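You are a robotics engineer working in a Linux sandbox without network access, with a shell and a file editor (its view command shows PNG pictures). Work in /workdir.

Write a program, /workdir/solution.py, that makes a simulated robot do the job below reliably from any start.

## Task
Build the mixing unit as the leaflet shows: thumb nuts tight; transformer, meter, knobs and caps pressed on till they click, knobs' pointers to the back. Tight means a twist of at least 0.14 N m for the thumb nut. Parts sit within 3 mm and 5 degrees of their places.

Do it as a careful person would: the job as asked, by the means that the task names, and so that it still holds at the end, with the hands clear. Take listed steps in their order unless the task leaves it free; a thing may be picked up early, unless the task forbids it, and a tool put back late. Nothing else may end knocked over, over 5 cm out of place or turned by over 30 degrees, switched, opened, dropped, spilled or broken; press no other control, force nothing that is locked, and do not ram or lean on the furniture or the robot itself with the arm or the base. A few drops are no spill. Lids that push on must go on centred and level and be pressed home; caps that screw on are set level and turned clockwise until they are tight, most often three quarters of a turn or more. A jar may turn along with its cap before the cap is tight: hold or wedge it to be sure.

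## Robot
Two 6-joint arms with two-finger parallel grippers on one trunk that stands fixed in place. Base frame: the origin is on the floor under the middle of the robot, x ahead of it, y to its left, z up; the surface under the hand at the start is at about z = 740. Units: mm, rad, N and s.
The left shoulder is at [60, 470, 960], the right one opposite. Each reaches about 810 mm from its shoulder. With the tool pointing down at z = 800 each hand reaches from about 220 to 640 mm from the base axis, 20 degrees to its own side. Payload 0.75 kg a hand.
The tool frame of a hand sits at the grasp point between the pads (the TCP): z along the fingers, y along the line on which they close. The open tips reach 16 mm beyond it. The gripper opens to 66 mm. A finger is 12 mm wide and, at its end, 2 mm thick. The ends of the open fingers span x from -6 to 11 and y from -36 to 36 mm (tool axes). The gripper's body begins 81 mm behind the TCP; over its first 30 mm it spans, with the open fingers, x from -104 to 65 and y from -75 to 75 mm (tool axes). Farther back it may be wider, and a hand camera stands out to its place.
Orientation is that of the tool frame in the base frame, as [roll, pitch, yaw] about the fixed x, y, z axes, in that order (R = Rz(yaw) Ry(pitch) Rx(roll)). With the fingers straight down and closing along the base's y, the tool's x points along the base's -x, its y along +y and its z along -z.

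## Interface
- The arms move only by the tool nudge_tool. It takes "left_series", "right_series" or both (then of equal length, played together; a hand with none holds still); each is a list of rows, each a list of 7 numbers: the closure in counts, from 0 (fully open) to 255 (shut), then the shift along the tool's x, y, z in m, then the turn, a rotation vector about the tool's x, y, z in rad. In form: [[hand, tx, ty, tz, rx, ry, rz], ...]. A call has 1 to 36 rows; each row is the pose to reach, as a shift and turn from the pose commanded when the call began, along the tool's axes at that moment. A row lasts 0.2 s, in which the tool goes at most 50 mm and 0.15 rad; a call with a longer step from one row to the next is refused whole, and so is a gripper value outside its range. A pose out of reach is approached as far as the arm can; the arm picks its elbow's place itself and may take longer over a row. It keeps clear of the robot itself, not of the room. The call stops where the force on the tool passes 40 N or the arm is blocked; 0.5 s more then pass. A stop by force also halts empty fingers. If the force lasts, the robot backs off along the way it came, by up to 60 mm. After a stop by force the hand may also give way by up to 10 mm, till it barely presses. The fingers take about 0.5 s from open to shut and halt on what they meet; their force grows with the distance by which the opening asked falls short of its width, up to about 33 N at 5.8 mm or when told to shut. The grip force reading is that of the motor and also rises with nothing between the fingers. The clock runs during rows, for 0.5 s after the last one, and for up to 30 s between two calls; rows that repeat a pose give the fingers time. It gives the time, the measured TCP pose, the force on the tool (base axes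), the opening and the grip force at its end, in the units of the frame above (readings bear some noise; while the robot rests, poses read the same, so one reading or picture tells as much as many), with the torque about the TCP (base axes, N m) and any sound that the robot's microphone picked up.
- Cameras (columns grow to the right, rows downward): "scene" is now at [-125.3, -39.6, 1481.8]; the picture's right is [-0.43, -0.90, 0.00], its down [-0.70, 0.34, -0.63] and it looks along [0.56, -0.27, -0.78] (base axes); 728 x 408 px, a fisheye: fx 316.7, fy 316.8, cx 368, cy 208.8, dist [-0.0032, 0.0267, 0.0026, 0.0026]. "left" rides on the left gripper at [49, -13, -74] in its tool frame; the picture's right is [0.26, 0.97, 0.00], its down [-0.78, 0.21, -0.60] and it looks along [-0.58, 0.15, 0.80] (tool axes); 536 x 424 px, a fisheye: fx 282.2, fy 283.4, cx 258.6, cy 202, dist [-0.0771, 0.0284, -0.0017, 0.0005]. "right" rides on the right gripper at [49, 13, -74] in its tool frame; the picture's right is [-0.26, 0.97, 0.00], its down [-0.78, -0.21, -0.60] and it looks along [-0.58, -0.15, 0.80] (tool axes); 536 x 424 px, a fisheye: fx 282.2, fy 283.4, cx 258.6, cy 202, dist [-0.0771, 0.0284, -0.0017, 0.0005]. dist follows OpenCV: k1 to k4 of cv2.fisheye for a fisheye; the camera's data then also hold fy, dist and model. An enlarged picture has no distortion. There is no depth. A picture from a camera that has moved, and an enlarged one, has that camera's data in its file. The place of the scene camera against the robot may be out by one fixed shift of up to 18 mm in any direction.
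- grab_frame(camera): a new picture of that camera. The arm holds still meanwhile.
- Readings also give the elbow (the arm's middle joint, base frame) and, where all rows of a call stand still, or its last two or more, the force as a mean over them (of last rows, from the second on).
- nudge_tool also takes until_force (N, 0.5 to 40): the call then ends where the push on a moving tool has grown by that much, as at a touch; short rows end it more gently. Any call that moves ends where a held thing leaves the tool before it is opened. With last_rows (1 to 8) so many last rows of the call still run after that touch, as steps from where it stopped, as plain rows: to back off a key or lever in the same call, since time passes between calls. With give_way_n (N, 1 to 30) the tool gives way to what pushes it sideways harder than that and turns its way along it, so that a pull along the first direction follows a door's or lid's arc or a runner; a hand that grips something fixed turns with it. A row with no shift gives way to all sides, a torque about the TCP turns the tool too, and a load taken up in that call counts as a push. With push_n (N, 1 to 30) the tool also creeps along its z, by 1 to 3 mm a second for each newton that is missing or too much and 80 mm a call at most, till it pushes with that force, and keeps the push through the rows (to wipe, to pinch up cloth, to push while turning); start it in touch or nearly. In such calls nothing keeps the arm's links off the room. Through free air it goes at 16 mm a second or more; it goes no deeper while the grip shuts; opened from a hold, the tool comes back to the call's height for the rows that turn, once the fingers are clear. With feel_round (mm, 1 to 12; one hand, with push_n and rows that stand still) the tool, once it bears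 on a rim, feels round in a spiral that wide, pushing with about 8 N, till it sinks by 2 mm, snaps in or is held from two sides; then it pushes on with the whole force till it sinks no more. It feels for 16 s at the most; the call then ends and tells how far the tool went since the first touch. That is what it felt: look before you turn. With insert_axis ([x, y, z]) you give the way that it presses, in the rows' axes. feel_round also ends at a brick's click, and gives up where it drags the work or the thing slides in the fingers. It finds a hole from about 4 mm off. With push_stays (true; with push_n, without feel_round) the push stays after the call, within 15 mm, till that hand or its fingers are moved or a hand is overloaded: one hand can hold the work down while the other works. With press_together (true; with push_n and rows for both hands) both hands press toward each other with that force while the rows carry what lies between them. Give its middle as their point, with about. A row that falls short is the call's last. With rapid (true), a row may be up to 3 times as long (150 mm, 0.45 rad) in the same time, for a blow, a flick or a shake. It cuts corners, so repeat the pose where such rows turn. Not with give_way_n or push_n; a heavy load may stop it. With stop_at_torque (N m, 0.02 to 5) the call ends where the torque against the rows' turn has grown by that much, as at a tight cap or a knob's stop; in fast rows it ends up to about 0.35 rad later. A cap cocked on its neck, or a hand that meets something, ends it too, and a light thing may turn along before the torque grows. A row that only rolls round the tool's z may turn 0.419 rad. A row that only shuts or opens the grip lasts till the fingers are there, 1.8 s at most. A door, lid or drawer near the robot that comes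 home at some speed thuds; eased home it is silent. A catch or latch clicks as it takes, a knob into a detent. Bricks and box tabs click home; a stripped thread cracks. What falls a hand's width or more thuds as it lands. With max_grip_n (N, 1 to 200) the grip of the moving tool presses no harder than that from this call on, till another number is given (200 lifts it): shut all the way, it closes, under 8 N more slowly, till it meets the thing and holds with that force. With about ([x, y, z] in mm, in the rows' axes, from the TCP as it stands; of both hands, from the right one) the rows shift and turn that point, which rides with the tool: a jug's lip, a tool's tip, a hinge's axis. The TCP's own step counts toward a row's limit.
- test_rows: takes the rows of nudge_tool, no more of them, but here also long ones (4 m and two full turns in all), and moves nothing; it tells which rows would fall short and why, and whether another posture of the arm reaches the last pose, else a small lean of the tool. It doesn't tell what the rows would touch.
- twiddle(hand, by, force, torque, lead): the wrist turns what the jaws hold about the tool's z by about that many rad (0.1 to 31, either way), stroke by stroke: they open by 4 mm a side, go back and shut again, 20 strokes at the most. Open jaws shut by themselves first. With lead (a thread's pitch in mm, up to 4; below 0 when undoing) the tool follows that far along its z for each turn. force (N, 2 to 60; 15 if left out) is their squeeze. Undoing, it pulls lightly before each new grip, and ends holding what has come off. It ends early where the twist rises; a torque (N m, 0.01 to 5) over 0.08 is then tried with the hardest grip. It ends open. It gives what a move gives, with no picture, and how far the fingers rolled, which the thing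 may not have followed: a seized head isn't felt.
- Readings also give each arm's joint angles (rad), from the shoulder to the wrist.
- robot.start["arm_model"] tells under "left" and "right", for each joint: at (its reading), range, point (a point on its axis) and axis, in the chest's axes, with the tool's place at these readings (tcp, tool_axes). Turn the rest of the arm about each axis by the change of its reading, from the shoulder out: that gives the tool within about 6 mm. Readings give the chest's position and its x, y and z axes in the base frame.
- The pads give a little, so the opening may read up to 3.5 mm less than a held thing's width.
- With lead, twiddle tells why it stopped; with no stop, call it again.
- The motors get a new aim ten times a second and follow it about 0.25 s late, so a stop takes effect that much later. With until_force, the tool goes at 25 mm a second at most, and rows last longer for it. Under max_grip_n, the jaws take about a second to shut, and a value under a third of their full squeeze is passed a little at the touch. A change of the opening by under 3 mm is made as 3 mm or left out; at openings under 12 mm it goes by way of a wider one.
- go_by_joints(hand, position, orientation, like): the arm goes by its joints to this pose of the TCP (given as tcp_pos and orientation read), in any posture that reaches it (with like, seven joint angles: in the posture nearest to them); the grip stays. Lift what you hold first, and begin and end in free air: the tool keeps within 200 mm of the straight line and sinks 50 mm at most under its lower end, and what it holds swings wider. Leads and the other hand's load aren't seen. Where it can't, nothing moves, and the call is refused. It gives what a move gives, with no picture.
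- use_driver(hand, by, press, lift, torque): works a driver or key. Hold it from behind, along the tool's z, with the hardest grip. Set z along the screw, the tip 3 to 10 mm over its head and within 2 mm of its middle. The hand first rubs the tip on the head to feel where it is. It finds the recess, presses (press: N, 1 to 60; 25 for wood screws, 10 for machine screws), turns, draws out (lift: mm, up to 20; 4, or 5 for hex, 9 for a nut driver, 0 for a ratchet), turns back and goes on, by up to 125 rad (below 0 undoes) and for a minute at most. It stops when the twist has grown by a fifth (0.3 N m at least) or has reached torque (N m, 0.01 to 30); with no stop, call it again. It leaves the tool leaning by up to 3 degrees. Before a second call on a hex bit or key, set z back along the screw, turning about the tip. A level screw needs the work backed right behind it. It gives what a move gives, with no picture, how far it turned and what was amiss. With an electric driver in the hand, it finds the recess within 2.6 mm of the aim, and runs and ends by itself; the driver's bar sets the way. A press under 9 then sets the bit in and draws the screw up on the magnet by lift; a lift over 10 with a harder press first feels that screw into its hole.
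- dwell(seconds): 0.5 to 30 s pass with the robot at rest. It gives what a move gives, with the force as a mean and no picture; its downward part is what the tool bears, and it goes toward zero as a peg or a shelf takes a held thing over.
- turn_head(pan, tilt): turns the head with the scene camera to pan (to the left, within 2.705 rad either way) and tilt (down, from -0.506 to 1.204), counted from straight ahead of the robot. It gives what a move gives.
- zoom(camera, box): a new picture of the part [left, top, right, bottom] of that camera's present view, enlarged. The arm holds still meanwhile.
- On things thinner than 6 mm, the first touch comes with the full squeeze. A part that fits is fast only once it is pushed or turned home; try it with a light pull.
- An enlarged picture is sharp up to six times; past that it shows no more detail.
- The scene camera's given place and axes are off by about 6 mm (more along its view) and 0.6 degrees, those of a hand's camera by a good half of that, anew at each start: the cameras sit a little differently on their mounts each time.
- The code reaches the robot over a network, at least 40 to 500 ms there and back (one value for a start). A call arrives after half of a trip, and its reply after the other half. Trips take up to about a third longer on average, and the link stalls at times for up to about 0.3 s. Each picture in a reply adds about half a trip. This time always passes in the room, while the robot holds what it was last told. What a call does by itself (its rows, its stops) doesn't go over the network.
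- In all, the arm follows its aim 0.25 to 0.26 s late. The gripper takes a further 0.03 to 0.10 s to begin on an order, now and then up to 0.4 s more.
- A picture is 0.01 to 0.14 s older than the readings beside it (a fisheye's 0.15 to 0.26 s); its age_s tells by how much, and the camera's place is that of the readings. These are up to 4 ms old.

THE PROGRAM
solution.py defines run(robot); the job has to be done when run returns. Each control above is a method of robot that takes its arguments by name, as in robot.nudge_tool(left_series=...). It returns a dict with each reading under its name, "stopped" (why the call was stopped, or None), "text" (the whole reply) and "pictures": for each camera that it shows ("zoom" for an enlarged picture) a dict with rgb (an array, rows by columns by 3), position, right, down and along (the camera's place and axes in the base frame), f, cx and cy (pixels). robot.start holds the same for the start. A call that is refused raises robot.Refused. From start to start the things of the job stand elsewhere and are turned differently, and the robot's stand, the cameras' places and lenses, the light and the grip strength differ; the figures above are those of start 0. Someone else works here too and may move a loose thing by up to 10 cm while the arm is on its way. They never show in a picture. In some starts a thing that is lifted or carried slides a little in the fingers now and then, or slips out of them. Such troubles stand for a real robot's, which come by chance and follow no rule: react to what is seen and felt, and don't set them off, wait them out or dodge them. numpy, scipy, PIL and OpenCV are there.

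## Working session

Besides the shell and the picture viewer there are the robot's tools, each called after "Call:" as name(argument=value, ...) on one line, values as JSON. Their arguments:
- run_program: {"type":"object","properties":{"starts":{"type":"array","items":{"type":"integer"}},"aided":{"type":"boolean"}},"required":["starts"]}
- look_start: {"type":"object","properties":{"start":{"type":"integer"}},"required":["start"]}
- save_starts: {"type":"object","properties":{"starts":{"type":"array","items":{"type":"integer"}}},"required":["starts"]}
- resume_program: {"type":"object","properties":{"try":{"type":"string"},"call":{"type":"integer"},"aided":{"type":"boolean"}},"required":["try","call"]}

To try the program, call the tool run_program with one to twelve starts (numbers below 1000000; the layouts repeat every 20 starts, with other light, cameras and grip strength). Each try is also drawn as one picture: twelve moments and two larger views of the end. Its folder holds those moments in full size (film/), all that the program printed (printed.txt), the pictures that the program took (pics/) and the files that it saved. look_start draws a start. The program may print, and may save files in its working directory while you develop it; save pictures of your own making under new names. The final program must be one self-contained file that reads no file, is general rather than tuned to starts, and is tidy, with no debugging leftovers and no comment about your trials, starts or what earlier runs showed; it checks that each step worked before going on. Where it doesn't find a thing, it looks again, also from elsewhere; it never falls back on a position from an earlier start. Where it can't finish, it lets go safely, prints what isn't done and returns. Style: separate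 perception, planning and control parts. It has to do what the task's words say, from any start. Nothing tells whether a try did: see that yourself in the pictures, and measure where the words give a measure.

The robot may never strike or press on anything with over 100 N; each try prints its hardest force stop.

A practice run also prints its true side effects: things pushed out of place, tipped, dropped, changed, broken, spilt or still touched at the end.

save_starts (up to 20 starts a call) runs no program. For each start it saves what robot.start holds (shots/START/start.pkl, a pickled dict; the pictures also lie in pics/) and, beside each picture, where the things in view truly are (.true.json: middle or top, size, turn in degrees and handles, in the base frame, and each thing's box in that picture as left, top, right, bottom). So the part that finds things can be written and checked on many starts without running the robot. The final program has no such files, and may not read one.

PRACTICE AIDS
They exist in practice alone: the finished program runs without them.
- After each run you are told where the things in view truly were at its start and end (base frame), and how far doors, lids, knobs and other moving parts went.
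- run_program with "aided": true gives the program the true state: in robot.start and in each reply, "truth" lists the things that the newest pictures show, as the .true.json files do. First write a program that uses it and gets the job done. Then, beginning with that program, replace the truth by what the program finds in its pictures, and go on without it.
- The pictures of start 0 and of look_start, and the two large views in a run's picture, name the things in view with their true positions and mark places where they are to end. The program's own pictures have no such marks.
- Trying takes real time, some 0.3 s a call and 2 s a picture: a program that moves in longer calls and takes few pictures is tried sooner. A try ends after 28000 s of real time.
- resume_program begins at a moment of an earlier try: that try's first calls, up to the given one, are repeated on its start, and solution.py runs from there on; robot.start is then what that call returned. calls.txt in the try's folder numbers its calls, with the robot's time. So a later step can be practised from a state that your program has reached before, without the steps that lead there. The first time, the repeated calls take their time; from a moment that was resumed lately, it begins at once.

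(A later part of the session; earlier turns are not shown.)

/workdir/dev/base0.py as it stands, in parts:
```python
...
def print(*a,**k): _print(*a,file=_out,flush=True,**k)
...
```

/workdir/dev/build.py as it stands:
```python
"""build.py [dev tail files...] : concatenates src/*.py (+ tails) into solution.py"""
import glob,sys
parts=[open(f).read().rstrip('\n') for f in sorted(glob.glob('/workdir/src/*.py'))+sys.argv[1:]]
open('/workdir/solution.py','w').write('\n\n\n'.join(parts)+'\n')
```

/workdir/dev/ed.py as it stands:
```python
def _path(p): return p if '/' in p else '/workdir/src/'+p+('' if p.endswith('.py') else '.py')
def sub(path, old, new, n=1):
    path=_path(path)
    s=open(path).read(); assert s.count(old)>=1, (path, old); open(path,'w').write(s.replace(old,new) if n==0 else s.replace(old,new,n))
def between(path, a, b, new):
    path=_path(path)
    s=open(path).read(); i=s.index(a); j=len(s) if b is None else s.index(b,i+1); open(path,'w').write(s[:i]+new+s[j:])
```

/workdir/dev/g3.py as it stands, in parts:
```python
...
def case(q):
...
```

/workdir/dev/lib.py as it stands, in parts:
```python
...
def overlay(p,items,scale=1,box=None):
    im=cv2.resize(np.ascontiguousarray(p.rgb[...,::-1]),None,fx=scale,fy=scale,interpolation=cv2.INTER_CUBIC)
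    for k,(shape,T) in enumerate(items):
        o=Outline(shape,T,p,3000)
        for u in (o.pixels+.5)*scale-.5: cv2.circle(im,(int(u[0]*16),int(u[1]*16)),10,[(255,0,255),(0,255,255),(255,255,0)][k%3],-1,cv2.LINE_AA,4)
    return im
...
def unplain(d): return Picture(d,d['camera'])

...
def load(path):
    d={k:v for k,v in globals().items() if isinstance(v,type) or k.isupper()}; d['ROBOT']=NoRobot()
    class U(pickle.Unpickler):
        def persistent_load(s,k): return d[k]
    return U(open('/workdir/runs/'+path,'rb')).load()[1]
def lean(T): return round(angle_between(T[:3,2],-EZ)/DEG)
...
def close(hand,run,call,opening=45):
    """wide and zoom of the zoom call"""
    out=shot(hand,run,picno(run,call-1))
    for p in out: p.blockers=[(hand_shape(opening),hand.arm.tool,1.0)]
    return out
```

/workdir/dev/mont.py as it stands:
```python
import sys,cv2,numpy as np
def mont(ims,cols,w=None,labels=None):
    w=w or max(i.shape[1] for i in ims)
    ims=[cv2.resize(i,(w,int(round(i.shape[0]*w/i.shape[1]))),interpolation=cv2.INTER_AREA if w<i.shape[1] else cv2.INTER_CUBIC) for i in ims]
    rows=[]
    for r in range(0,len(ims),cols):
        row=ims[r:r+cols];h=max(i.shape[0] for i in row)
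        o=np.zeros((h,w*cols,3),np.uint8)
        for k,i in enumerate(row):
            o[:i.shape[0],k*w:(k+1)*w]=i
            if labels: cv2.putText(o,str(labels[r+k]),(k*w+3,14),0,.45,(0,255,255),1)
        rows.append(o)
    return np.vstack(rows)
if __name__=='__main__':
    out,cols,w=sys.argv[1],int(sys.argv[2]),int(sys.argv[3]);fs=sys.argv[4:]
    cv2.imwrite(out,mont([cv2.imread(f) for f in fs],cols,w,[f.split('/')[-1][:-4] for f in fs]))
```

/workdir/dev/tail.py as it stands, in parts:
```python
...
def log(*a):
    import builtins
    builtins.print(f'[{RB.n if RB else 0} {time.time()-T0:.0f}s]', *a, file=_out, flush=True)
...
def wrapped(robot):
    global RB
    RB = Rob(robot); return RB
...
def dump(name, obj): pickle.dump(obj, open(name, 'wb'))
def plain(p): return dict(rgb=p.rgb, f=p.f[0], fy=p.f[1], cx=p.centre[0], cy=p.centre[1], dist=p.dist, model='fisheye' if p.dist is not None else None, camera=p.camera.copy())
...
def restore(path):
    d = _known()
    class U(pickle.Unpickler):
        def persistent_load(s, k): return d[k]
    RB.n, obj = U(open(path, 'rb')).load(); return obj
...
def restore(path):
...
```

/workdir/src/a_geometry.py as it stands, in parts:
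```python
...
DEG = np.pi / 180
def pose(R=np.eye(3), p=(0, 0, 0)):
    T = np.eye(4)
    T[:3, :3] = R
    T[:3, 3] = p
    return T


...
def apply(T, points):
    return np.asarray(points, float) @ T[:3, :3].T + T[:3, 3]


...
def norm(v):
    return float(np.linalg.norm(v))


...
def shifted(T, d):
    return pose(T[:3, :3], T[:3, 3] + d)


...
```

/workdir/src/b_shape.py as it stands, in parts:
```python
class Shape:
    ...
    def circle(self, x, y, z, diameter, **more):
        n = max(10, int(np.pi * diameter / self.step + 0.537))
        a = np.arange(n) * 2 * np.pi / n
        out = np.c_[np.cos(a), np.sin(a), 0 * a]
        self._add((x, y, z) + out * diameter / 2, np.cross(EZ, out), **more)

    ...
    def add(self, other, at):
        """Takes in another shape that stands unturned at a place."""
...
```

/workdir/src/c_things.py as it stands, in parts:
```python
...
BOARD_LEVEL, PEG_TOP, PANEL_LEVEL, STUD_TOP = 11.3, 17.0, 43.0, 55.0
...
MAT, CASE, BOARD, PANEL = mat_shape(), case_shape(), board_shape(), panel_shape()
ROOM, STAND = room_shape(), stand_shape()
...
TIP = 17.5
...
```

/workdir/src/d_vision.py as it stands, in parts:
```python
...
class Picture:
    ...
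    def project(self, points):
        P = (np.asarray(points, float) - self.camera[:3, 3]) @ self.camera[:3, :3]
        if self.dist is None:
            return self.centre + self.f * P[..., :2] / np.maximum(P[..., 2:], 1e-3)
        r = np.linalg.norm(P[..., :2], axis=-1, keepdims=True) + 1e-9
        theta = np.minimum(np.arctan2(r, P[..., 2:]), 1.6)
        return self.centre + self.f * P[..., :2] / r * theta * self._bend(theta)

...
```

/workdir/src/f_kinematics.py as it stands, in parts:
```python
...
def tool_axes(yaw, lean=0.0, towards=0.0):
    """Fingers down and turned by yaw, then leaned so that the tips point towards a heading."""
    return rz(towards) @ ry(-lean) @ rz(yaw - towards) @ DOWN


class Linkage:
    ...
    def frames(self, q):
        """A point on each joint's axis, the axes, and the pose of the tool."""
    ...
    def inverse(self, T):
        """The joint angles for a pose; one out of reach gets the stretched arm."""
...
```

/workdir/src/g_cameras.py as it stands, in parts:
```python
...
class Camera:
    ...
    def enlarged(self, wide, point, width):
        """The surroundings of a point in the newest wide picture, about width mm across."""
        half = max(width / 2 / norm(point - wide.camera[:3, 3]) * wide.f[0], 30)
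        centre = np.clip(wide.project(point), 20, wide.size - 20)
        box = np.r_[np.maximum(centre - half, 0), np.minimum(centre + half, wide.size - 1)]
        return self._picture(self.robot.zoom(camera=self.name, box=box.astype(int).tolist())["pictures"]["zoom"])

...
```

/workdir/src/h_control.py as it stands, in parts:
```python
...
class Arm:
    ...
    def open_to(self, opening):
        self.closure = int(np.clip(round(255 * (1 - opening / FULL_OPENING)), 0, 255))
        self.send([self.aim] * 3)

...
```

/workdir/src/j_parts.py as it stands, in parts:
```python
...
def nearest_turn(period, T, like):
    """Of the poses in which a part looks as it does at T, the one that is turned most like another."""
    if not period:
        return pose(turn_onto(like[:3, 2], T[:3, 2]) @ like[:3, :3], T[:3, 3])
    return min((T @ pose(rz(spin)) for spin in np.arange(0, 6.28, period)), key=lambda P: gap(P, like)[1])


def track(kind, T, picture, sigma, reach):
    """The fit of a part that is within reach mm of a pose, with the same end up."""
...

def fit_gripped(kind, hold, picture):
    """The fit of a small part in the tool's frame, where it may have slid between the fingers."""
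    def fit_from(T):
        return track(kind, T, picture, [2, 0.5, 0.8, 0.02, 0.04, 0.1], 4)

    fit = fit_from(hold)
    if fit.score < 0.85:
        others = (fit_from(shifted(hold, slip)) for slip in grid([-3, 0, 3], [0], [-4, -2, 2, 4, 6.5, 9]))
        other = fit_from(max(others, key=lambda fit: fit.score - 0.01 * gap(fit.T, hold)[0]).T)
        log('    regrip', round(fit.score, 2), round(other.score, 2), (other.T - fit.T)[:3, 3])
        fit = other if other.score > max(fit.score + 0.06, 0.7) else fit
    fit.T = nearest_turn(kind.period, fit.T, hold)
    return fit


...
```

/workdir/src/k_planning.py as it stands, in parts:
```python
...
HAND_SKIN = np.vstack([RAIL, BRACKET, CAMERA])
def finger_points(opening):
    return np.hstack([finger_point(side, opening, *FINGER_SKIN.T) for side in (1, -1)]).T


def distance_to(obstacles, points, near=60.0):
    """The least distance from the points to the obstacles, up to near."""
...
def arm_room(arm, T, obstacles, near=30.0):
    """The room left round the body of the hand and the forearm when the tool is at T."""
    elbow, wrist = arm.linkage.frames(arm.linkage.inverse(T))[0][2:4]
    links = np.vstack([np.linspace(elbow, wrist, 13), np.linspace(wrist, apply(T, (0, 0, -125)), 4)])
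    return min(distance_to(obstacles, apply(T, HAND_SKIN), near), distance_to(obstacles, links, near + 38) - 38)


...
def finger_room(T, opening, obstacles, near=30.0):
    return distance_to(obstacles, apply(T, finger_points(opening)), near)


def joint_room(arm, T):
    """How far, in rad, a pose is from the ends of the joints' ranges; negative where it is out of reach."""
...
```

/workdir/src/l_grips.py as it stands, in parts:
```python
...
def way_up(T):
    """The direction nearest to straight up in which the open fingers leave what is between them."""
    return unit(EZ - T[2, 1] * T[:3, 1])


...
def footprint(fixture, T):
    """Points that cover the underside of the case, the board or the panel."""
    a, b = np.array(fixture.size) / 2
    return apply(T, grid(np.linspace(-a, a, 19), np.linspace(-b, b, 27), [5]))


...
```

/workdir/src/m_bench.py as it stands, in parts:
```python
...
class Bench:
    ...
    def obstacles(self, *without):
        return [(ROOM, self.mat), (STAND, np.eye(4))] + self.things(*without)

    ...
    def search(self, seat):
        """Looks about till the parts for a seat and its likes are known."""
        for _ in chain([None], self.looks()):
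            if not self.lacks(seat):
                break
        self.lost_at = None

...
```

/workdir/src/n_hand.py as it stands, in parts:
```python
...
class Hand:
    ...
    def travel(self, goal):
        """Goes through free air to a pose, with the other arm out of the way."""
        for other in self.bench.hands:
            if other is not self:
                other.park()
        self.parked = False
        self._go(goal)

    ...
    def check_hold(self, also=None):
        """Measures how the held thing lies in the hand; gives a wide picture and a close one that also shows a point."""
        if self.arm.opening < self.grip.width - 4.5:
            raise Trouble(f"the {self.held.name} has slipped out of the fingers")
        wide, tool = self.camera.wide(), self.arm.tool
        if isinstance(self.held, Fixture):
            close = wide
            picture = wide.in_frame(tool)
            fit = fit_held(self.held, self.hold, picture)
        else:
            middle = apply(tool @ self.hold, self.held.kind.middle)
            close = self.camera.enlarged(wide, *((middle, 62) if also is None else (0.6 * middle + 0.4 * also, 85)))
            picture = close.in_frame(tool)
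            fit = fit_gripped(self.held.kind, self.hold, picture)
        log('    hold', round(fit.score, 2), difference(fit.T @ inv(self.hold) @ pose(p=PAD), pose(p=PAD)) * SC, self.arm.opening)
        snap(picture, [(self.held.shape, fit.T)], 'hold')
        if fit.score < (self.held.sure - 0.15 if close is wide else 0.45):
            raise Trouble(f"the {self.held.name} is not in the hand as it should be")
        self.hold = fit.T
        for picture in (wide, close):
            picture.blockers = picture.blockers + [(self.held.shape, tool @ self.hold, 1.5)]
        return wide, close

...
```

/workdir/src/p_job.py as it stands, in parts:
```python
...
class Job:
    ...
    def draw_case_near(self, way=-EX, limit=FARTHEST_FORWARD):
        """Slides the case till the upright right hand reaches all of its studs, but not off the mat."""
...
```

```bash
cd /workdir && R=runs/043_start222/ov; python3 dev/mont.py /tmp/r74.png 4 360 $R/0200_view.jpg $R/0211_hold.jpg $R/0223_view.jpg $R/0244_track.jpg $R/0252_hold.jpg $R/0285_hold.jpg $R/0324_view.jpg $R/0330_track.jpg; sed -n 135,294p src/c_things.py | grep -n "def meter\|METER\b" | head; sed -n 1,62p src/j_parts.py
```

```text
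66:def meter_details(s, depth, top):
76:METER = Kind("meter", (23.4, 31.4, 33.8), ("black", "orange", "yellow"), 2 * np.pi, meter_details, is_round=False)
80:KINDS = (NUT, TRANSFORMER, METER, MASTER, KNOB, CAP)
110:BOARD_SEATS = [Seat(METER, None, METER_AT, ON_BOARD, BOARD_LEVEL + 9.1),
# =====================================================================================
# Perception: finding the small parts, and telling what they are and how they lie
# =====================================================================================

HUES = {"red": (-70, 11), "orange": (11, 37), "yellow": (37, 80), "green": (80, 180), "blue": (180, 290)}
STEEP = 50 * DEG


class Part:
    """A small part as last seen. Its margins tell how sure it is which end is its top, and where it points."""

    inspected = False

    def __init__(self, kind, colour, T, score=0.0, merit=0.0):
        self.kind, self.colour, self.T, self.score, self.merit = kind, colour, T, score, merit
        self.shape = kind.shape
        self.end_margin = self.spin_margin = 0.0

    @property
    def centre(self):
        return apply(self.T, self.kind.middle)

    @property
    def tilt(self):
        return angle_between(self.T[:3, 2], EZ)

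    @property
    def period(self):
        """The turn about its axis that makes no odds, 0 for any. Where a part on its side points makes none."""
        if self.tilt > STEEP:
            return 0 if self.kind.is_round else np.pi
        return self.kind.period

    @property
    def is_sure(self):
        return self.score > 0.68 and self.merit > 45

    @property
    def top_margin(self):
        """How sure it is which end is its top; the meter has to show its dial for that."""
        return self.spin_margin / 2 if self.kind is METER else self.end_margin

    @property
    def name(self):
        return f"{self.colour} {self.kind.name}" if self.kind in (KNOB, CAP) else self.kind.name


class Ground:
    """Where loose parts may lie: the mat with its pose T, and the table round it. A part's level is sure within give."""

    area, give = TABLE_AREA, 0.7

    def __init__(self, T):
        self.T = T

    def room(self, points):
        """How far points lie inside the area."""
        local = apply(inv(self.T), points)[..., :2]
        return np.minimum(local - self.area[0], self.area[1] - local).min(-1)

    def beyond_edges(self, points):
        return np.abs(apply(inv(self.T), points)[..., :2]) - np.array(MAT_SIZE) / 2
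```

View /tmp/r74.png

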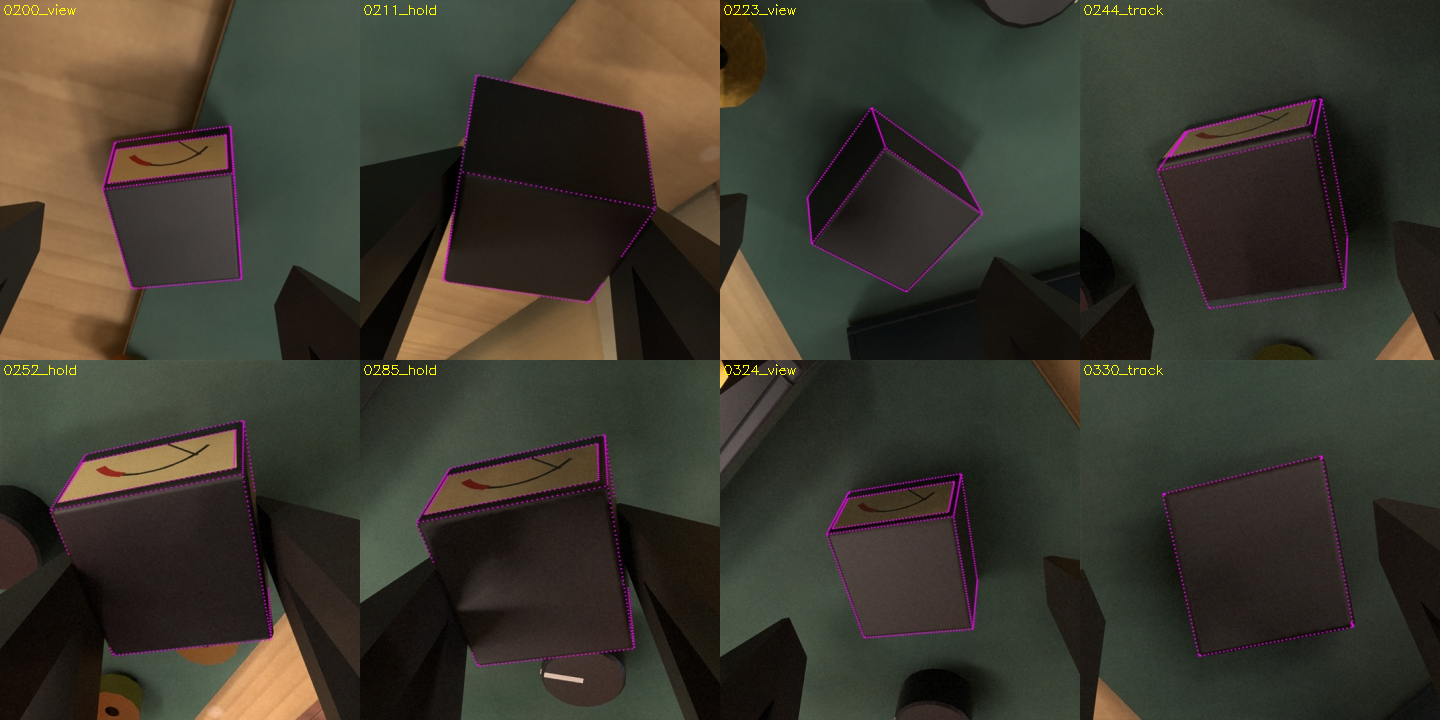

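```bash
cd /workdir && cat > dev/r20.py <<'E'
exec(open('/workdir/dev/lib.py').read())
run='043_start222'; job=load(run+'/s2.ck'); b=job.bench; h=b.right
for call in (330,):
    wide,cl=close(h,run,call,44); cv2.imwrite('/tmp/w.png',overlay(wide,[(b.case.shape,b.case.T)]))
    T=h.arm.tool; print(T, lean(T), h.arm.joints)
    G=shifted(T,-way_up(T)*38)
    for nm,obs in [('room',[(ROOM,b.mat)]),('stand',[(STAND,np.eye(4))])]+[(t.name,[(t.shape,t.T)]) for t in b.fixtures+b.parts if norm(t.T[:3,3]-G[:3,3])<330]:
        print(nm,round(finger_room(G,44,obs,80),1),round(arm_room(h.arm,G,obs,80),1))
    print(b.case.T[:3,3],b.mat[:3,3], G[:3,3], h.arm.linkage.frames(h.arm.linkage.inverse(G))[0])
E
python3 dev/r20.py; ls runs/043_start222/film | tr '\n' ' '; python3 dev/mont.py /tmp/r75.png 2 700 /tmp/w.png runs/043_start222/film/$(ls runs/043_start222/film | sed -n 10p)
```

```text
[[  0.48   0.85   0.23 386.04]
 [  0.76  -0.53   0.37 -78.08]
 [  0.44  -0.    -0.9  814.38]
 [  0.     0.     0.     1.  ]] 26 [0.89 0.5  1.81 0.13 0.35 2.87]
room 11.9 60.2
stand 80 80
case 3.2 26.6
thumb nut 76.0 80
thumb nut 25.5 80
master knob 48.4 80
thumb nut 80 80
meter 80 80
thumb nut 80 80
transformer 80 80
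[ 451.47 -248.46  748.  ] [ 512.02 -248.68  748.  ] [385.97 -78.04 776.38] [[  60.   -470.    960.  ]
 [  60.   -470.    960.  ]
 [ 204.15 -306.64 1174.73]
 [ 339.89 -152.82  955.83]
 [ 339.89 -152.82  955.83]
 [ 339.89 -152.82  955.83]]
00_0s.png 01_63s.png 02_86s.png 03_125s.png 04_179s.png 05_249s.png 06_310s.png 07_431s.png 08_595s.png 09_690s.png 10_732s.png 11_776s.png 
```

View /tmp/r75.png

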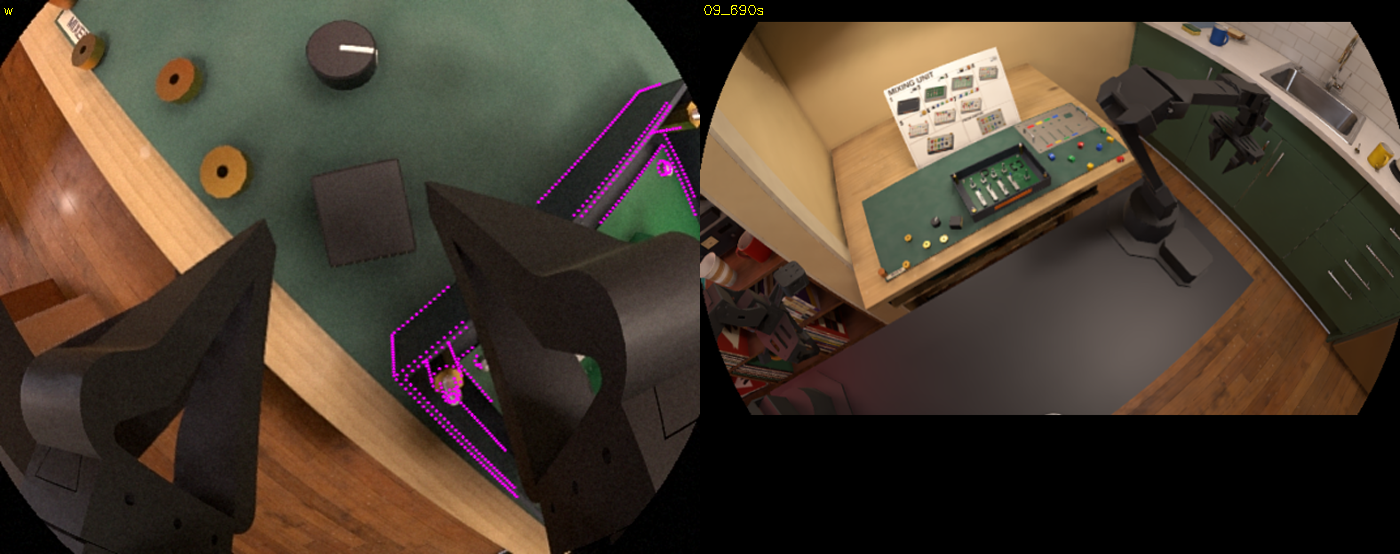

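```bash
cd /workdir && cat dev/e20.py | head -20; grep -n "def fingers_shape" -B22 -A40 src/c_things.py | sed -n 1,75p
```

```text
# resume from a checkpoint: knobs set on with a wrong pointer
_real = Hand.enter_part
_errs = [9, -14, 5, -5, 30]
def _enter(self, seat, place):
    _real(self, seat, place @ pose(rz(_errs.pop(0) * DEG)))
Hand.enter_part = _enter
def run(robot):
    robot = wrapped(robot)
    job = restore('/workdir/runs/037_start165/s5.ck')
    job.draw_case_near(-EY, FARTHEST_RIGHT); log('slid', job.slid)
    steps = job.steps()
    for k in range(10, 15):
        log('STEP', k, steps[k][0])
        if not job.attempt(steps[k][1]): break
    job.leave()
    log('END', job.slid)
248-              for colour, at in zip([None, *CHANNELS], POTS[-1:] + POTS)]
249-CAP_SEATS = [Seat(CAP, colour, (TANG_X[colour], y), ON_PANEL + 3, BOARD_LEVEL + TANG_TOP)
250-             for colour, y in CHANNELS.items()]
251-
252-TIP = 17.5
253-PAD = np.array([3.0, 0.0, TIP])
254-FULL_OPENING, TAPER = 66.0, 0.099
255-
256-
257-def finger_point(side, opening, x, z, outward=0.0):
258-    """A point on or behind the inner face of a finger, in the tool's frame."""
259-    return np.array([x - 0.75 + 0.0043 * z, side * (opening / 2 + 0.14 + TAPER * (16 - z) + 0.008 * x + outward), z])
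260-
261-
262-def finger_blocks(side, opening):
263-    """The corners of two convex blocks that enclose a finger."""
264-    tip = [(9.1, TIP, 0), (-1, TIP, 0), (9.1, TIP, 1.6), (-1, TIP, 1.6)]
265-    waist = [(18.3, -30, 0), (-17.6, -30, 0), (18.3, -30, 18.4), (-17.6, -30, 12)]
266-    root = [(28, -46, 0), (28, -46, 18), (-25, -50, 0), (22, -81, 0), (22, -81, 18), (-25, -81, 0), (-25, -81, 18)]
267-    return [np.array([finger_point(side, opening, *c) for c in corners]) for corners in (tip + waist, waist + root)]
268-
269-
270:def fingers_shape(opening):
271-    s = Shape(1.0)
272-    for side in (1, -1):
273-        def at(*place):
274-            return finger_point(side, opening, *place)
275-        inward = -side * EY
276-        s.line(at(9.09, 17.97), at(-1, 17.88), facing=inward)
277-        s.line(at(-1, 17.88), at(-24.5, -50), facing=inward)
278-        s.line(at(2.82, 0.1), at(-13.8, -48), facing=inward)
279-        s.line(at(2.82, 0.1), at(9.9, -36), facing=inward)
280-        s.line(at(9.09, 17.97), at(18.3, -30), facing=inward, weight=0.3)
281-        s.line(at(9.09, 17.97, 1.57), at(15.54, -15.6, 13.35), weight=0.5)
282-    return s
283-
284-
285-def hand_shape(opening):
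286-    """What the hand hides from its own camera."""
287-    s = Shape(1.0)
288-    for side in (1, -1):
289-        for corners in finger_blocks(side, opening):
290-            s.block(corners)
291-    s.box(-45, 0, -130, -72, 130, 150, edges="")
292-    return s
293-
294-
```

```bash
cd /workdir && cat > dev/e21.py <<'E'
# the right hand shown to the head
def run(robot):
    robot = wrapped(robot)
    job = restore('/workdir/runs/043_start222/s2.ck'); b = job.bench; h = b.right
    out = []
    for yaw, lean, towards in ((0, 50, 200), (90, 50, 200), (0, 0, 0), (90, 0, 0)):
        R = tool_axes(yaw * DEG, lean * DEG, towards * DEG)
        T = pose(R, (330, -220, 1010))
        log(yaw, lean, joint_room(h.arm, T))
        if joint_room(h.arm, T) < 0: continue
        h.travel(T); h.arm.open_to(44)
        wide = b.head.wide(); z = b.head.enlarged(wide, apply(h.arm.tool, (0, 0, -45)), 220)
        out.append((plain(z), h.arm.tool, h.arm.opening))
    dump('hand.pkl', out)
E
python3 - <<'E'
exec(open('/workdir/dev/ed.py').read())
sub('j_parts','def fit_gripped(kind, hold, picture):','def fit_gripped(part, hold, picture):')
sub('j_parts','return track(kind, T, picture, [2, 0.5, 0.8','return track(part.kind, T, picture, [2, 0.5, 0.8')
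sub('j_parts','    fit.T = nearest_turn(kind.period, fit.T, hold)','    fit.T = nearest_turn(part.period, fit.T, hold)')
sub('n_hand','fit_gripped(self.held.kind, self.hold','fit_gripped(self.held, self.hold')
E
python3 dev/build.py dev/tail.py dev/e21.py; grep -n "def tool_axes" -A6 src/a_geometry.py src/f_kinematics.py src/k_planning.py | head -12; grep -h regrip runs/043_start*/out.txt | cut -c1-80 | head -40
```

```text
src/f_kinematics.py:11:def tool_axes(yaw, lean=0.0, towards=0.0):
src/f_kinematics.py-12-    """Fingers down and turned by yaw, then leaned so that the tips point towards a heading."""
src/f_kinematics.py-13-    return rz(towards) @ ry(-lean) @ rz(yaw - towards) @ DOWN
src/f_kinematics.py-14-
src/f_kinematics.py-15-
src/f_kinematics.py-16-class Linkage:
src/f_kinematics.py-17-    """The joints of one arm, as its readings have them."""
[289 568s]     regrip 0.85 0.84 [-0.01  0.    0.02]
[275 511s]     regrip 0.78 0.78 [-0.01  0.    0.02]
[1393 2288s]     regrip 0.85 0.85 [-0.03 -0.04  0.08]
[185 460s]     regrip 0.76 0.85 [ 1.04  0.14 -1.8 ]
[247 539s]     regrip 0.82 0.82 [-0.   -0.    0.02]
[1330 2591s]     regrip 0.84 0.87 [0.56 0.08 0.3 ]
[1354 2612s]     regrip 0.8 0.81 [ 0.09 -0.01 -0.31]
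[1480 2454s]     regrip 0.84 0.86 [-0.09  0.02  0.21]
[307 755s]     regrip 0.85 0.83 [-0.01 -0.01  0.02]
[1415 2729s]     regrip 0.8 0.82 [-0.06  0.13  0.23]
[1442 2758s]     regrip 0.85 0.85 [-0.13 -0.09  0.44]
[654 1396s]     regrip 0.84 0.85 [-0.1   0.01  0.13]
[290 655s]     regrip 0.85 0.84 [ 0.04  0.02 -0.07]
[1163 2406s]     regrip 0.85 0.85 [-0.02 -0.01  0.04]
```

Call:
resume_program(try="043_start222", call=188, aided=true)

```text
start 222: the program ran to its end; ended at 373 s after 10 calls; force stops 0; side effects: none; picture: runs/044_start222/film.png
truly, at the start (base frame, mm): circuit board middle [584.0, 57.0, 771.0], turned -90.0 degrees; mixing unit panel middle [579.0, -548.0, 766.0], turned -90.0 degrees; copper transformer middle [362.0, 188.0, 760.0], turned 95.0 degrees; level meter middle [452.0, 191.0, 760.0], turned 114.0 degrees; gain knob middle [441.0, -554.0, 756.0], turned 96.0 degrees; fader cap middle [321.0, -633.0, 747.0], turned -160.0 degrees; thumb nut middle [373.0, 36.0, 754.0], turned 95.0 degrees; gain knob middle [344.0, -518.0, 756.0], turned -84.0 degrees; fader cap middle [410.0, -662.0, 755.0], turned 123.0 degrees; thumb nut middle [348.0, 114.0, 754.0], turned 90.0 degrees; gain knob middle [460.0, -674.0, 756.0], turned 43.0 degrees; fader cap middle [406.0, -489.0, 755.0], turned -76.0 degrees; thumb nut middle [426.0, 79.0, 754.0], turned -131.0 degrees; gain knob middle [399.0, -602.0, 756.0], turned -163.0 degrees; thumb nut middle [360.0, -16.0, 754.0], turned -178.0 degrees; master knob middle [429.0, -16.0, 756.0], turned -143.0 degrees
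truly, at the end (base frame, mm): circuit board middle [447.0, -247.0, 783.0], turned -91.0 degrees; mixing unit panel middle [579.0, -548.0, 766.0], turned -90.0 degrees; copper transformer middle [362.0, 188.0, 760.0], turned 95.0 degrees; level meter middle [452.0, 191.0, 760.0], turned 114.0 degrees; thumb nut middle [373.0, 36.0, 754.0], turned 95.0 degrees; thumb nut middle [348.0, 114.0, 754.0], turned 90.0 degrees; fader cap middle [406.0, -489.0, 755.0], turned -76.0 degrees; thumb nut middle [426.0, 79.0, 754.0], turned -131.0 degrees; fader cap middle [450.0, -440.0, 755.0], turned -94.0 degrees; thumb nut middle [360.0, -16.0, 754.0], turned -178.0 degrees; master knob middle [429.0, -16.0, 756.0], turned -143.0 degrees; mixing unit case middle [447.0, -247.0, 776.0], turned -92.0 degrees; kit board middle [509.0, -248.0, 744.0], turned -90.0 degrees; teal mailer right front ear middle [377.0, -198.0, 601.0], turned to -0.0 degrees (shut 90.0, open 0.0); teal mailer front wall middle [376.0, -63.0, 601.0], turned to 0.0 degrees (shut 90.0, open 0.0)
truly, parts that move: teal mailer right front ear turns from 90 (shut) to 0 (open) degrees: -0 at the start, -0 to -0 on the way, -0 at the end; teal mailer front wall turns from 90 (shut) to 0 (open) degrees: 0 at the start, 0 to 0 on the way, 0 at the end
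```

```bash
cd /workdir && cat runs/044_start222/out.txt | cut -c1-100; cat > dev/r21.py <<'E'
exec(open('/workdir/dev/lib.py').read())
for k,(d,T,o) in enumerate(pickle.load(open('/workdir/runs/044_start222/hand.pkl','rb'))):
    p=unplain(d); im=cv2.convertScaleAbs(np.ascontiguousarray(p.rgb[...,::-1]),alpha=2.0)
    for P,c in ((finger_points(o),(255,0,255)),(HAND_SKIN,(0,255,255))):
        for u in p.project(apply(T,P)): cv2.circle(im,(int(u[0]),int(u[1])),2,c,-1)
    cv2.imwrite(f'/tmp/hd{k}.png',im)
E
python3 dev/r21.py; python3 dev/mont.py /tmp/r76.png 2 700 /tmp/hd?.png
```

```text
[188 163s] 0 50 -0.15412876882430773
[188 163s] 90 50 -0.15412876882430773
[188 163s] 0 0 0.6860210395811485
[193 167s] 90 0 0.6860210395811485
```

View /tmp/r76.png

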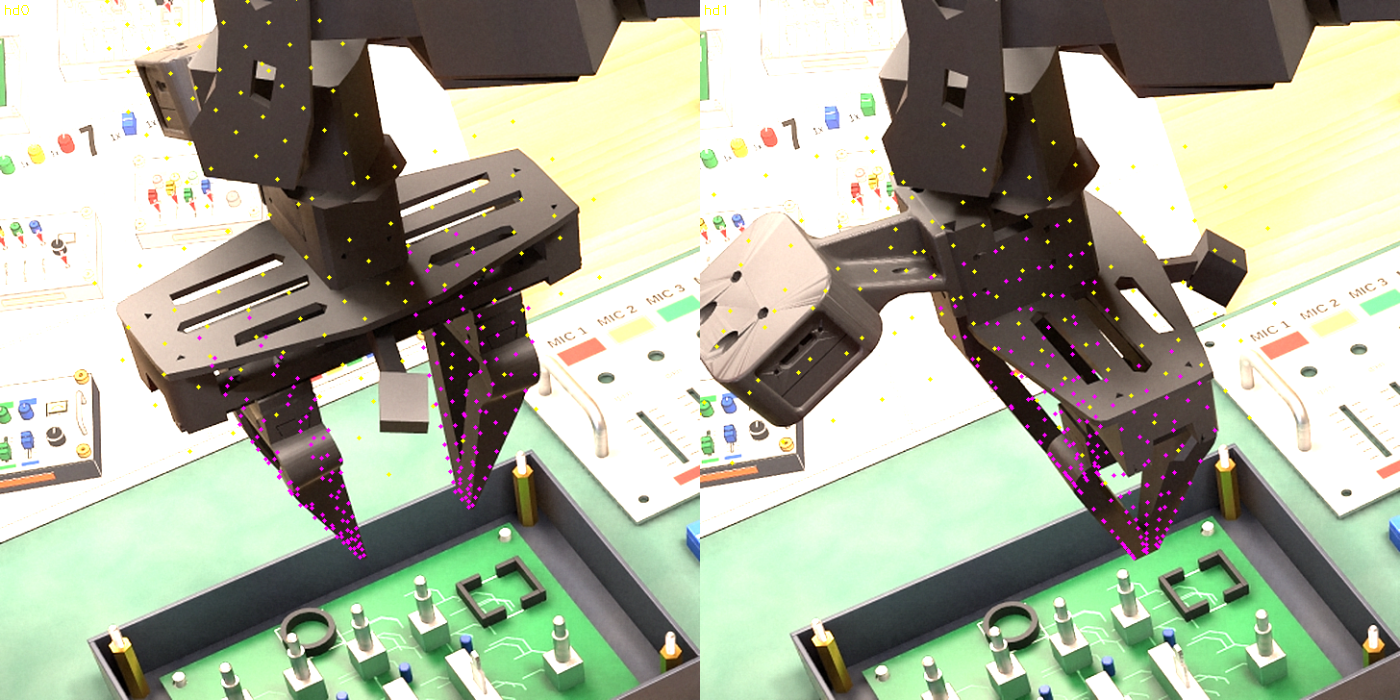

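```bash
cd /workdir && python3 - <<'E'
exec(open('/workdir/dev/ed.py').read())
between('k_planning','    for z in (TIP, 14, 10, 5, 0, -7','    return np.array(rows)','''    for z in np.linspace(TIP, -70, 22):
        front = np.interp(z, (-81, -46, -30, TIP), (22, 28, 18.3, 9.1))
        back = np.interp(z, (-81, -50, TIP), (-36, -25, -1))
        thick = np.interp(z, (-42, -30, TIP), (22, 18.4, 1.6))
        rows += [(x, z, outward) for x in np.linspace(back, front, 3 if z > 0 else 6) for outward in (0, thick)]
''')
E
python3 dev/r20.py | grep "^case"; grep -n "def distance_to" -A16 src/b_shape.py; grep -n "def distance" -A16 src/b_shape.py | head -24;  grep -v "settle\|withheld\|shove" runs/043_start225/out.txt | awk -F'[][ ]' '$2>=100' | cut -c1-170 | grep -v "parts \[" | head -24
```

```text
case -0.9 26.6
103:    def distance(self, points):
104-        """Distance of each point from the boxes and cylinders; it is negative inside them."""
105-        b, c = self.boxes, self.cylinders
106-        P = points[:, None]
107-        beyond_box = np.abs(P - b[:, :3]) - b[:, 3:]
108-        beyond_cylinder = np.dstack([np.linalg.norm(P[..., :2] - c[:, :2], axis=2) - c[:, 4],
109-                                     np.maximum(c[:, 2] - P[..., 2], P[..., 2] - c[:, 3])])
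110-        return np.hstack([np.linalg.norm(np.maximum(d, 0), axis=2) + np.minimum(d.max(2), 0)
111-                          for d in (beyond_box, beyond_cylinder)]).min(1)
112-
113-    def edge_points(self, eye):
114-        """All edge points, with the outlines of cylinders placed as seen from the eye."""
115-        points, radius = self.rows[:, :3], self.rows[:, 9:10]
116-        to_eye = (eye - points) * (1, 1, 0)
117-        c = np.clip(np.abs(radius) / (np.linalg.norm(to_eye, axis=1, keepdims=True) + 1e-9), 0, 1)
118-        u = unit(to_eye)
119-        return points + np.abs(radius) * c * u + radius * np.sqrt(1 - c * c) * np.cross(EZ, u)
[130 331s]    refound case 0.81 [-0.    0.    0.01  0.04 -0.04  0.04]
[130 332s]    refound board 0.85 [-0.01 -0.    0.    0.05  0.01 -0.02]
[130 332s]    refound panel 0.97 [-0.01  0.   -0.02  0.1  -0.06 -0.02]
[130 339s] misfits [0.79 1.2  0.79 0.48 0.48 1.15 0.89 2.15 0.6 ] hand [  1.12   1.23  -1.72   1.    -5.51 -22.95]
[130 341s] misfits [1.37 1.25 0.92 1.3  0.58 0.59 0.98 0.66 1.62 0.59] hand [  1.26   1.09  -1.5    0.64  -5.91 -23.07]
[130 342s] misfits [1.38 1.24 0.93 1.3  0.58 0.58 0.96 0.65 1.5  0.59] hand [  1.26   1.08  -1.48   0.6   -5.9  -23.09]
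[130 342s] CHECKPOINT s1 call 130
[130 342s] STEP 2 the board
[130 342s] case needs 82 [-1. -0. -0.]
[134 349s]     sight case [0.74] 998 [-0.2   0.35 -0.48 -0.07  7.12  0.93]
[160 396s]     sight case [0.72] 999 [-1.09  2.77 -0.32  2.36  4.2   3.29]
[160 396s] case needs 0 [-1. -0. -0.]
[160 396s] near [  0.34 -60.  ] 16.000000000399655
[166 405s]     sight board [0.22, 0.45] 1066 [-22.22   6.95   0.3    3.11   3.26  -8.75]
[166 405s] TROUBLE the board is not where it was
[174 414s]    refound case 0.78 [-0.43 -0.06 -0.01  0.05 -0.02 -2.11]
[174 446s]    refound board 0.85 [-22.01  42.64   0.01   0.05   0.01 -12.63]
[174 446s]    refound panel 0.97 [-0.41  0.01 -0.02  0.1  -0.06 -0.06]
[174 450s] case needs 0 [-1. -0. -0.]
[174 450s] TROUBLE the board is out of reach
[179 459s]    refound case 0.78 [-0.    0.   -0.01  0.05 -0.02 -0.05]
[179 460s]    refound board 0.85 [-0.01 -0.    0.01  0.05  0.01  0.04]
[179 460s]    refound panel 0.97 [ 0.    0.   -0.02  0.1  -0.06  0.02]
[179 463s] case needs 0 [-1. -0. -0.]
```

```bash
cd /workdir && python3 - <<'E'
import re,glob
for f in sorted(glob.glob('runs/0[34]*_start*/out.txt')):
    if re.search(r'start[23]00',f): continue
    for l in open(f):
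        m=re.search(r'^\[(\d+) .*refound (\w+) (\S+) \[(.*?)\]',l)
        if m:
            v=[float(x) for x in m.group(4).split()]
            if (v[0]**2+v[1]**2)**.5>12 and float(m.group(3))>.7: print(f[5:17],m.group(1),m.group(2),m.group(3),round(v[0]),round(v[1]),round(v[5]/17.45,1))
E
cat dev/r15.py | head -50; grep -n "def distance_to" -A14 src/*.py | cut -d- -f3- | head -16
```

```text
032_start120 50 board 0.82 11 -53 0.7
032_start121 430 panel 0.98 19 -24 -0.5
032_start135 110 case 0.78 11 -6 -4.4
034_start143 849 case 0.83 25 102 10.8
034_start143 1455 case 0.85 10 -9 3.7
034_start145 464 case 0.82 40 136 15.6
035_start162 424 panel 0.84 -43 -32 -0.7
035_start162 435 panel 0.81 -45 32 0.6
042_start213 72 board 0.86 -11 -28 -0.2
043_start222 161 board 0.86 -41 -54 0.2
043_start225 174 board 0.85 -22 43 -0.7
043_start236 124 panel 0.93 6 30 -0.2
043_start237 67 board 0.85 -34 -36 0.2
exec(open('/workdir/dev/lib.py').read())
import itertools
KN={'thumb nut':NUT,'copper transformer':TRANSFORMER,'level meter':METER,'master knob':MASTER,'gain knob':KNOB,'fader cap':CAP}
for n in map(int,sys.argv[1:]):
    things={}
    for f in glob.glob(f'/workdir/shots/{n}/pics/*true.json')+glob.glob(f'/workdir/shots/{n}/*true.json'):
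        d=json.load(open(f)); d=d if isinstance(d,list) else d.get('things',d)
        for t in d: things[(t['name'],tuple(t['centre']))]=t
    things=list(things.values())
    j=load('037_start165/s5.ck'); b=j.bench
    bd=[t for t in things if t['name']=='circuit board'][0]['centre']
    M=np.array([bd[0]-76,bd[1]-304,748.]); b.mat=pose(p=M); b.case.T=pose(p=M+(max(-70,min(11,435-M[0])),-1,0))
    for h in b.hands: h.arm.calibration=Calibration(h.arm.linkage)
    small=[t for t in things if t['name'] in KN]
    def mk(t,az):
        k=KN[t['name']]; R=rz(az)@ry(t['tilt']*DEG) if t['tilt']>3 else rz((t['yaw']+90)*DEG)
        return Part(k,'red',pose(R,np.array(t['centre'])+EZ*(k.middle[2]-k.height/2)*R[2,2]-R@k.middle))
    b.parts=[mk(t,0) for t in small]; out=[]
    for i,t in enumerate(small):
        seat=[s for s in BOARD_SEATS+NUT_SEATS+KNOB_SEATS+CAP_SEATS if s.kind is KN[t['name']]][0]
        res=[]
        for az in (np.arange(0,360,45) if t['tilt']>3 else [0]):
            p=b.parts[i]=mk(t,az*DEG)
            if p.tilt<STEEP and next(carries(b.right.arm,p.T,part_grips(p,UPRIGHT_LEANS[:3]),seat_goals(pose(p=(400,-300,800)),p.kind.period),b.obstacles(),b.obstacles(p)),None): continue
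            pl=next(j.relays(p,p.T),None)
            res.append(pl and round(float(pl.cost),1))
        if any(r is None or r>4.5 for r in res): out.append((t['name'],t['centre'][:2],t['tilt'],t['yaw'],res))
    print(n,len(small),out,flush=True)
src/k_planning.py:32:def distance_to(obstacles, points, near=60.0):
    """The least distance from the points to the obstacles, up to near."""
    least = near
    for shape, T in obstacles:
        local = (points - T[:3, 3]) @ T[:3, :3]
        close = local[((local > shape.bounds[0] - least) & (local < shape.bounds[1] + least)).all(1)]
        if len(close):
            least = min(least, shape.distance(close).min())
    return least


def arm_room(arm, T, obstacles, near=30.0):
    """The room left round the body of the hand and the forearm when the tool is at T."""
    elbow, wrist = arm.linkage.frames(arm.linkage.inverse(T))[0][2:4]
    links = np.vstack([np.linspace(elbow, wrist, 13), np.linspace(wrist, apply(T, (0, 0, -125)), 4)])
```

```bash
cd /workdir && cat > dev/r22.py <<'E'
exec(open('/workdir/dev/lib.py').read())
def log(*a): pass
what=sys.argv[1]
class Done(Exception): pass
for run in sys.argv[2:]:
    j=load(run+'/s1.ck'); b=j.bench
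    def slide(goal,way): j.case.T=goal
    j.slide_case=slide
    def lower(fixture,plan,*a): res.append(plan.cost)
    j.lower_into_case=lower
    for h in b.hands:
        def take(thing,grip,h=h): h.held=thing; res.append(-1)
        def put(goal,h=h): h.held.T=goal; h.held=None
        h.take,h.put_down=take,put
    j.draw_case_near()
    fx=getattr(b,what)
    if what=='panel': b.fixtures.remove(b.board); b.case.shape.add(BOARD,(0,0,BOARD_LEVEL))
    home=b.mat@pose(p=(76,304,0) if what=='board' else (71,-300,0)); case=j.case.T; t=time.time()
    print(run,home[:2,3].round())
    for dx in range(90,-91,-30):
        row=''
        for dy in range(90,-91,-30):
            fx.T=shifted(home,(dx,dy,0)); res=[]; j.case.T=case
            if dx*dx+dy*dy>100**2: row+='      '; continue
            if distance_to(b.obstacles(fx),footprint(fx,fx.T))<3: row+='     x'; continue
            try: getattr(j,'seat_'+what)(); row+=f"{'r'*(len(res)-1):>3}{res[-1]:3.1f}"
            except Trouble: row+='  FAIL'
        print('  ',f'{dx:4}',row,flush=True)
    print('  ',round(time.time()-t),'s')
E
ls runs/*171/s1.ck; (python3 dev/r22.py board 043_start225 043_start235 043_start220 035_start171 > /tmp/a.txt 2>&1 & python3 dev/r22.py panel 043_start225 043_start235 043_start220 042_start214 > /tmp/b.txt 2>&1; wait); paste /tmp/a.txt /tmp/b.txt | expand -t 56
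```

```text
runs/035_start171/s1.ck
runs/036_start171/s1.ck
043_start225 [582. 121.]                                043_start225 [ 580. -483.]
     90               FAIL     x     x                       90                  x     x     x            
     60         FAIL  r1.9     x     x     x                 60            x     x     x     x   0.3      
     30   FAIL  FAIL  r1.6  r1.4  r1.4  r1.0   1.4           30      x     x     x     x     x   0.2   0.2
      0   FAIL  FAIL  r1.6  r1.4  r1.4   1.4     x            0      x     x   0.2   0.2   0.2   0.2   0.2
    -30   FAIL  FAIL  FAIL  FAIL     x     x     x          -30      x     x     x     x     x     x     x
    -60            x     x     x     x     x                -60            x     x     x     x     x      
    -90                  x     x     x                      -90                  x     x     x            
   9 s                                                     0 s
043_start235 [540. 145.]                                043_start235 [ 531. -459.]
     90               FAIL     x     x                       90                  x     x     x            
     60         FAIL  FAIL     x     x     x                 60            x     x     x     x   0.2      
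     30   FAIL  FAIL  r1.6  r1.4     x     x     x           30      x     x     x     x     x   0.2   0.2
      0   FAIL  FAIL  r1.3  r1.2  r1.2   1.7     x            0      x     x   0.2   0.2   0.2   0.2   0.2
    -30   FAIL  FAIL  r1.3  r1.2  r1.2   1.2     x          -30      x     x     x     x     x     x     x
    -60            x     x     x     x     x                -60            x     x     x     x     x      
    -90                  x     x     x                      -90                  x     x     x            
   9 s                                                     0 s
043_start220 [526. -45.]                                043_start220 [ 518. -649.]
     90               FAIL     x     x                       90                  x     x     x            
     60         FAIL   0.8     x     x     x                 60            x     x     x     x  FAIL      
     30   FAIL   0.7   0.4   0.2     x     x     x           30      x     x     x     x     x   0.4  FAIL
      0    0.8   0.4   0.2   0.1   0.0   0.0     x            0      x     x   0.2   0.2   0.2   0.2   0.4
    -30      x     x     x     x     x     x     x          -30      x     x   0.2   0.2   0.2   0.2   0.2
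    -60            x     x     x     x     x                -60            x     x     x     x     x      
    -90                  x     x     x                      -90                  x     x     x            
   4 s                                                     0 s
035_start171 [475. 106.]                                042_start214 [ 579. -583.]
     90               r0.7     x     x                       90                  x     x     x            
     60         r0.8  r0.4     x     x     x                 60            x     x     x     x  FAIL      
     30   FAIL  r0.7  r0.3   1.6     x     x     x           30      x     x     x     x     x   0.5  FAIL
      0      x     x     x   1.1   0.6   0.3     x            0      x     x   0.2   0.2   0.2   0.2   0.4
    -30      x     x     x     x     x     x     x          -30      x     x     x     x     x     x     x
    -60            x     x     x     x     x                -60            x     x     x     x     x      
    -90                  x     x     x                      -90                  x     x     x            
   7 s                                                     0 s
```

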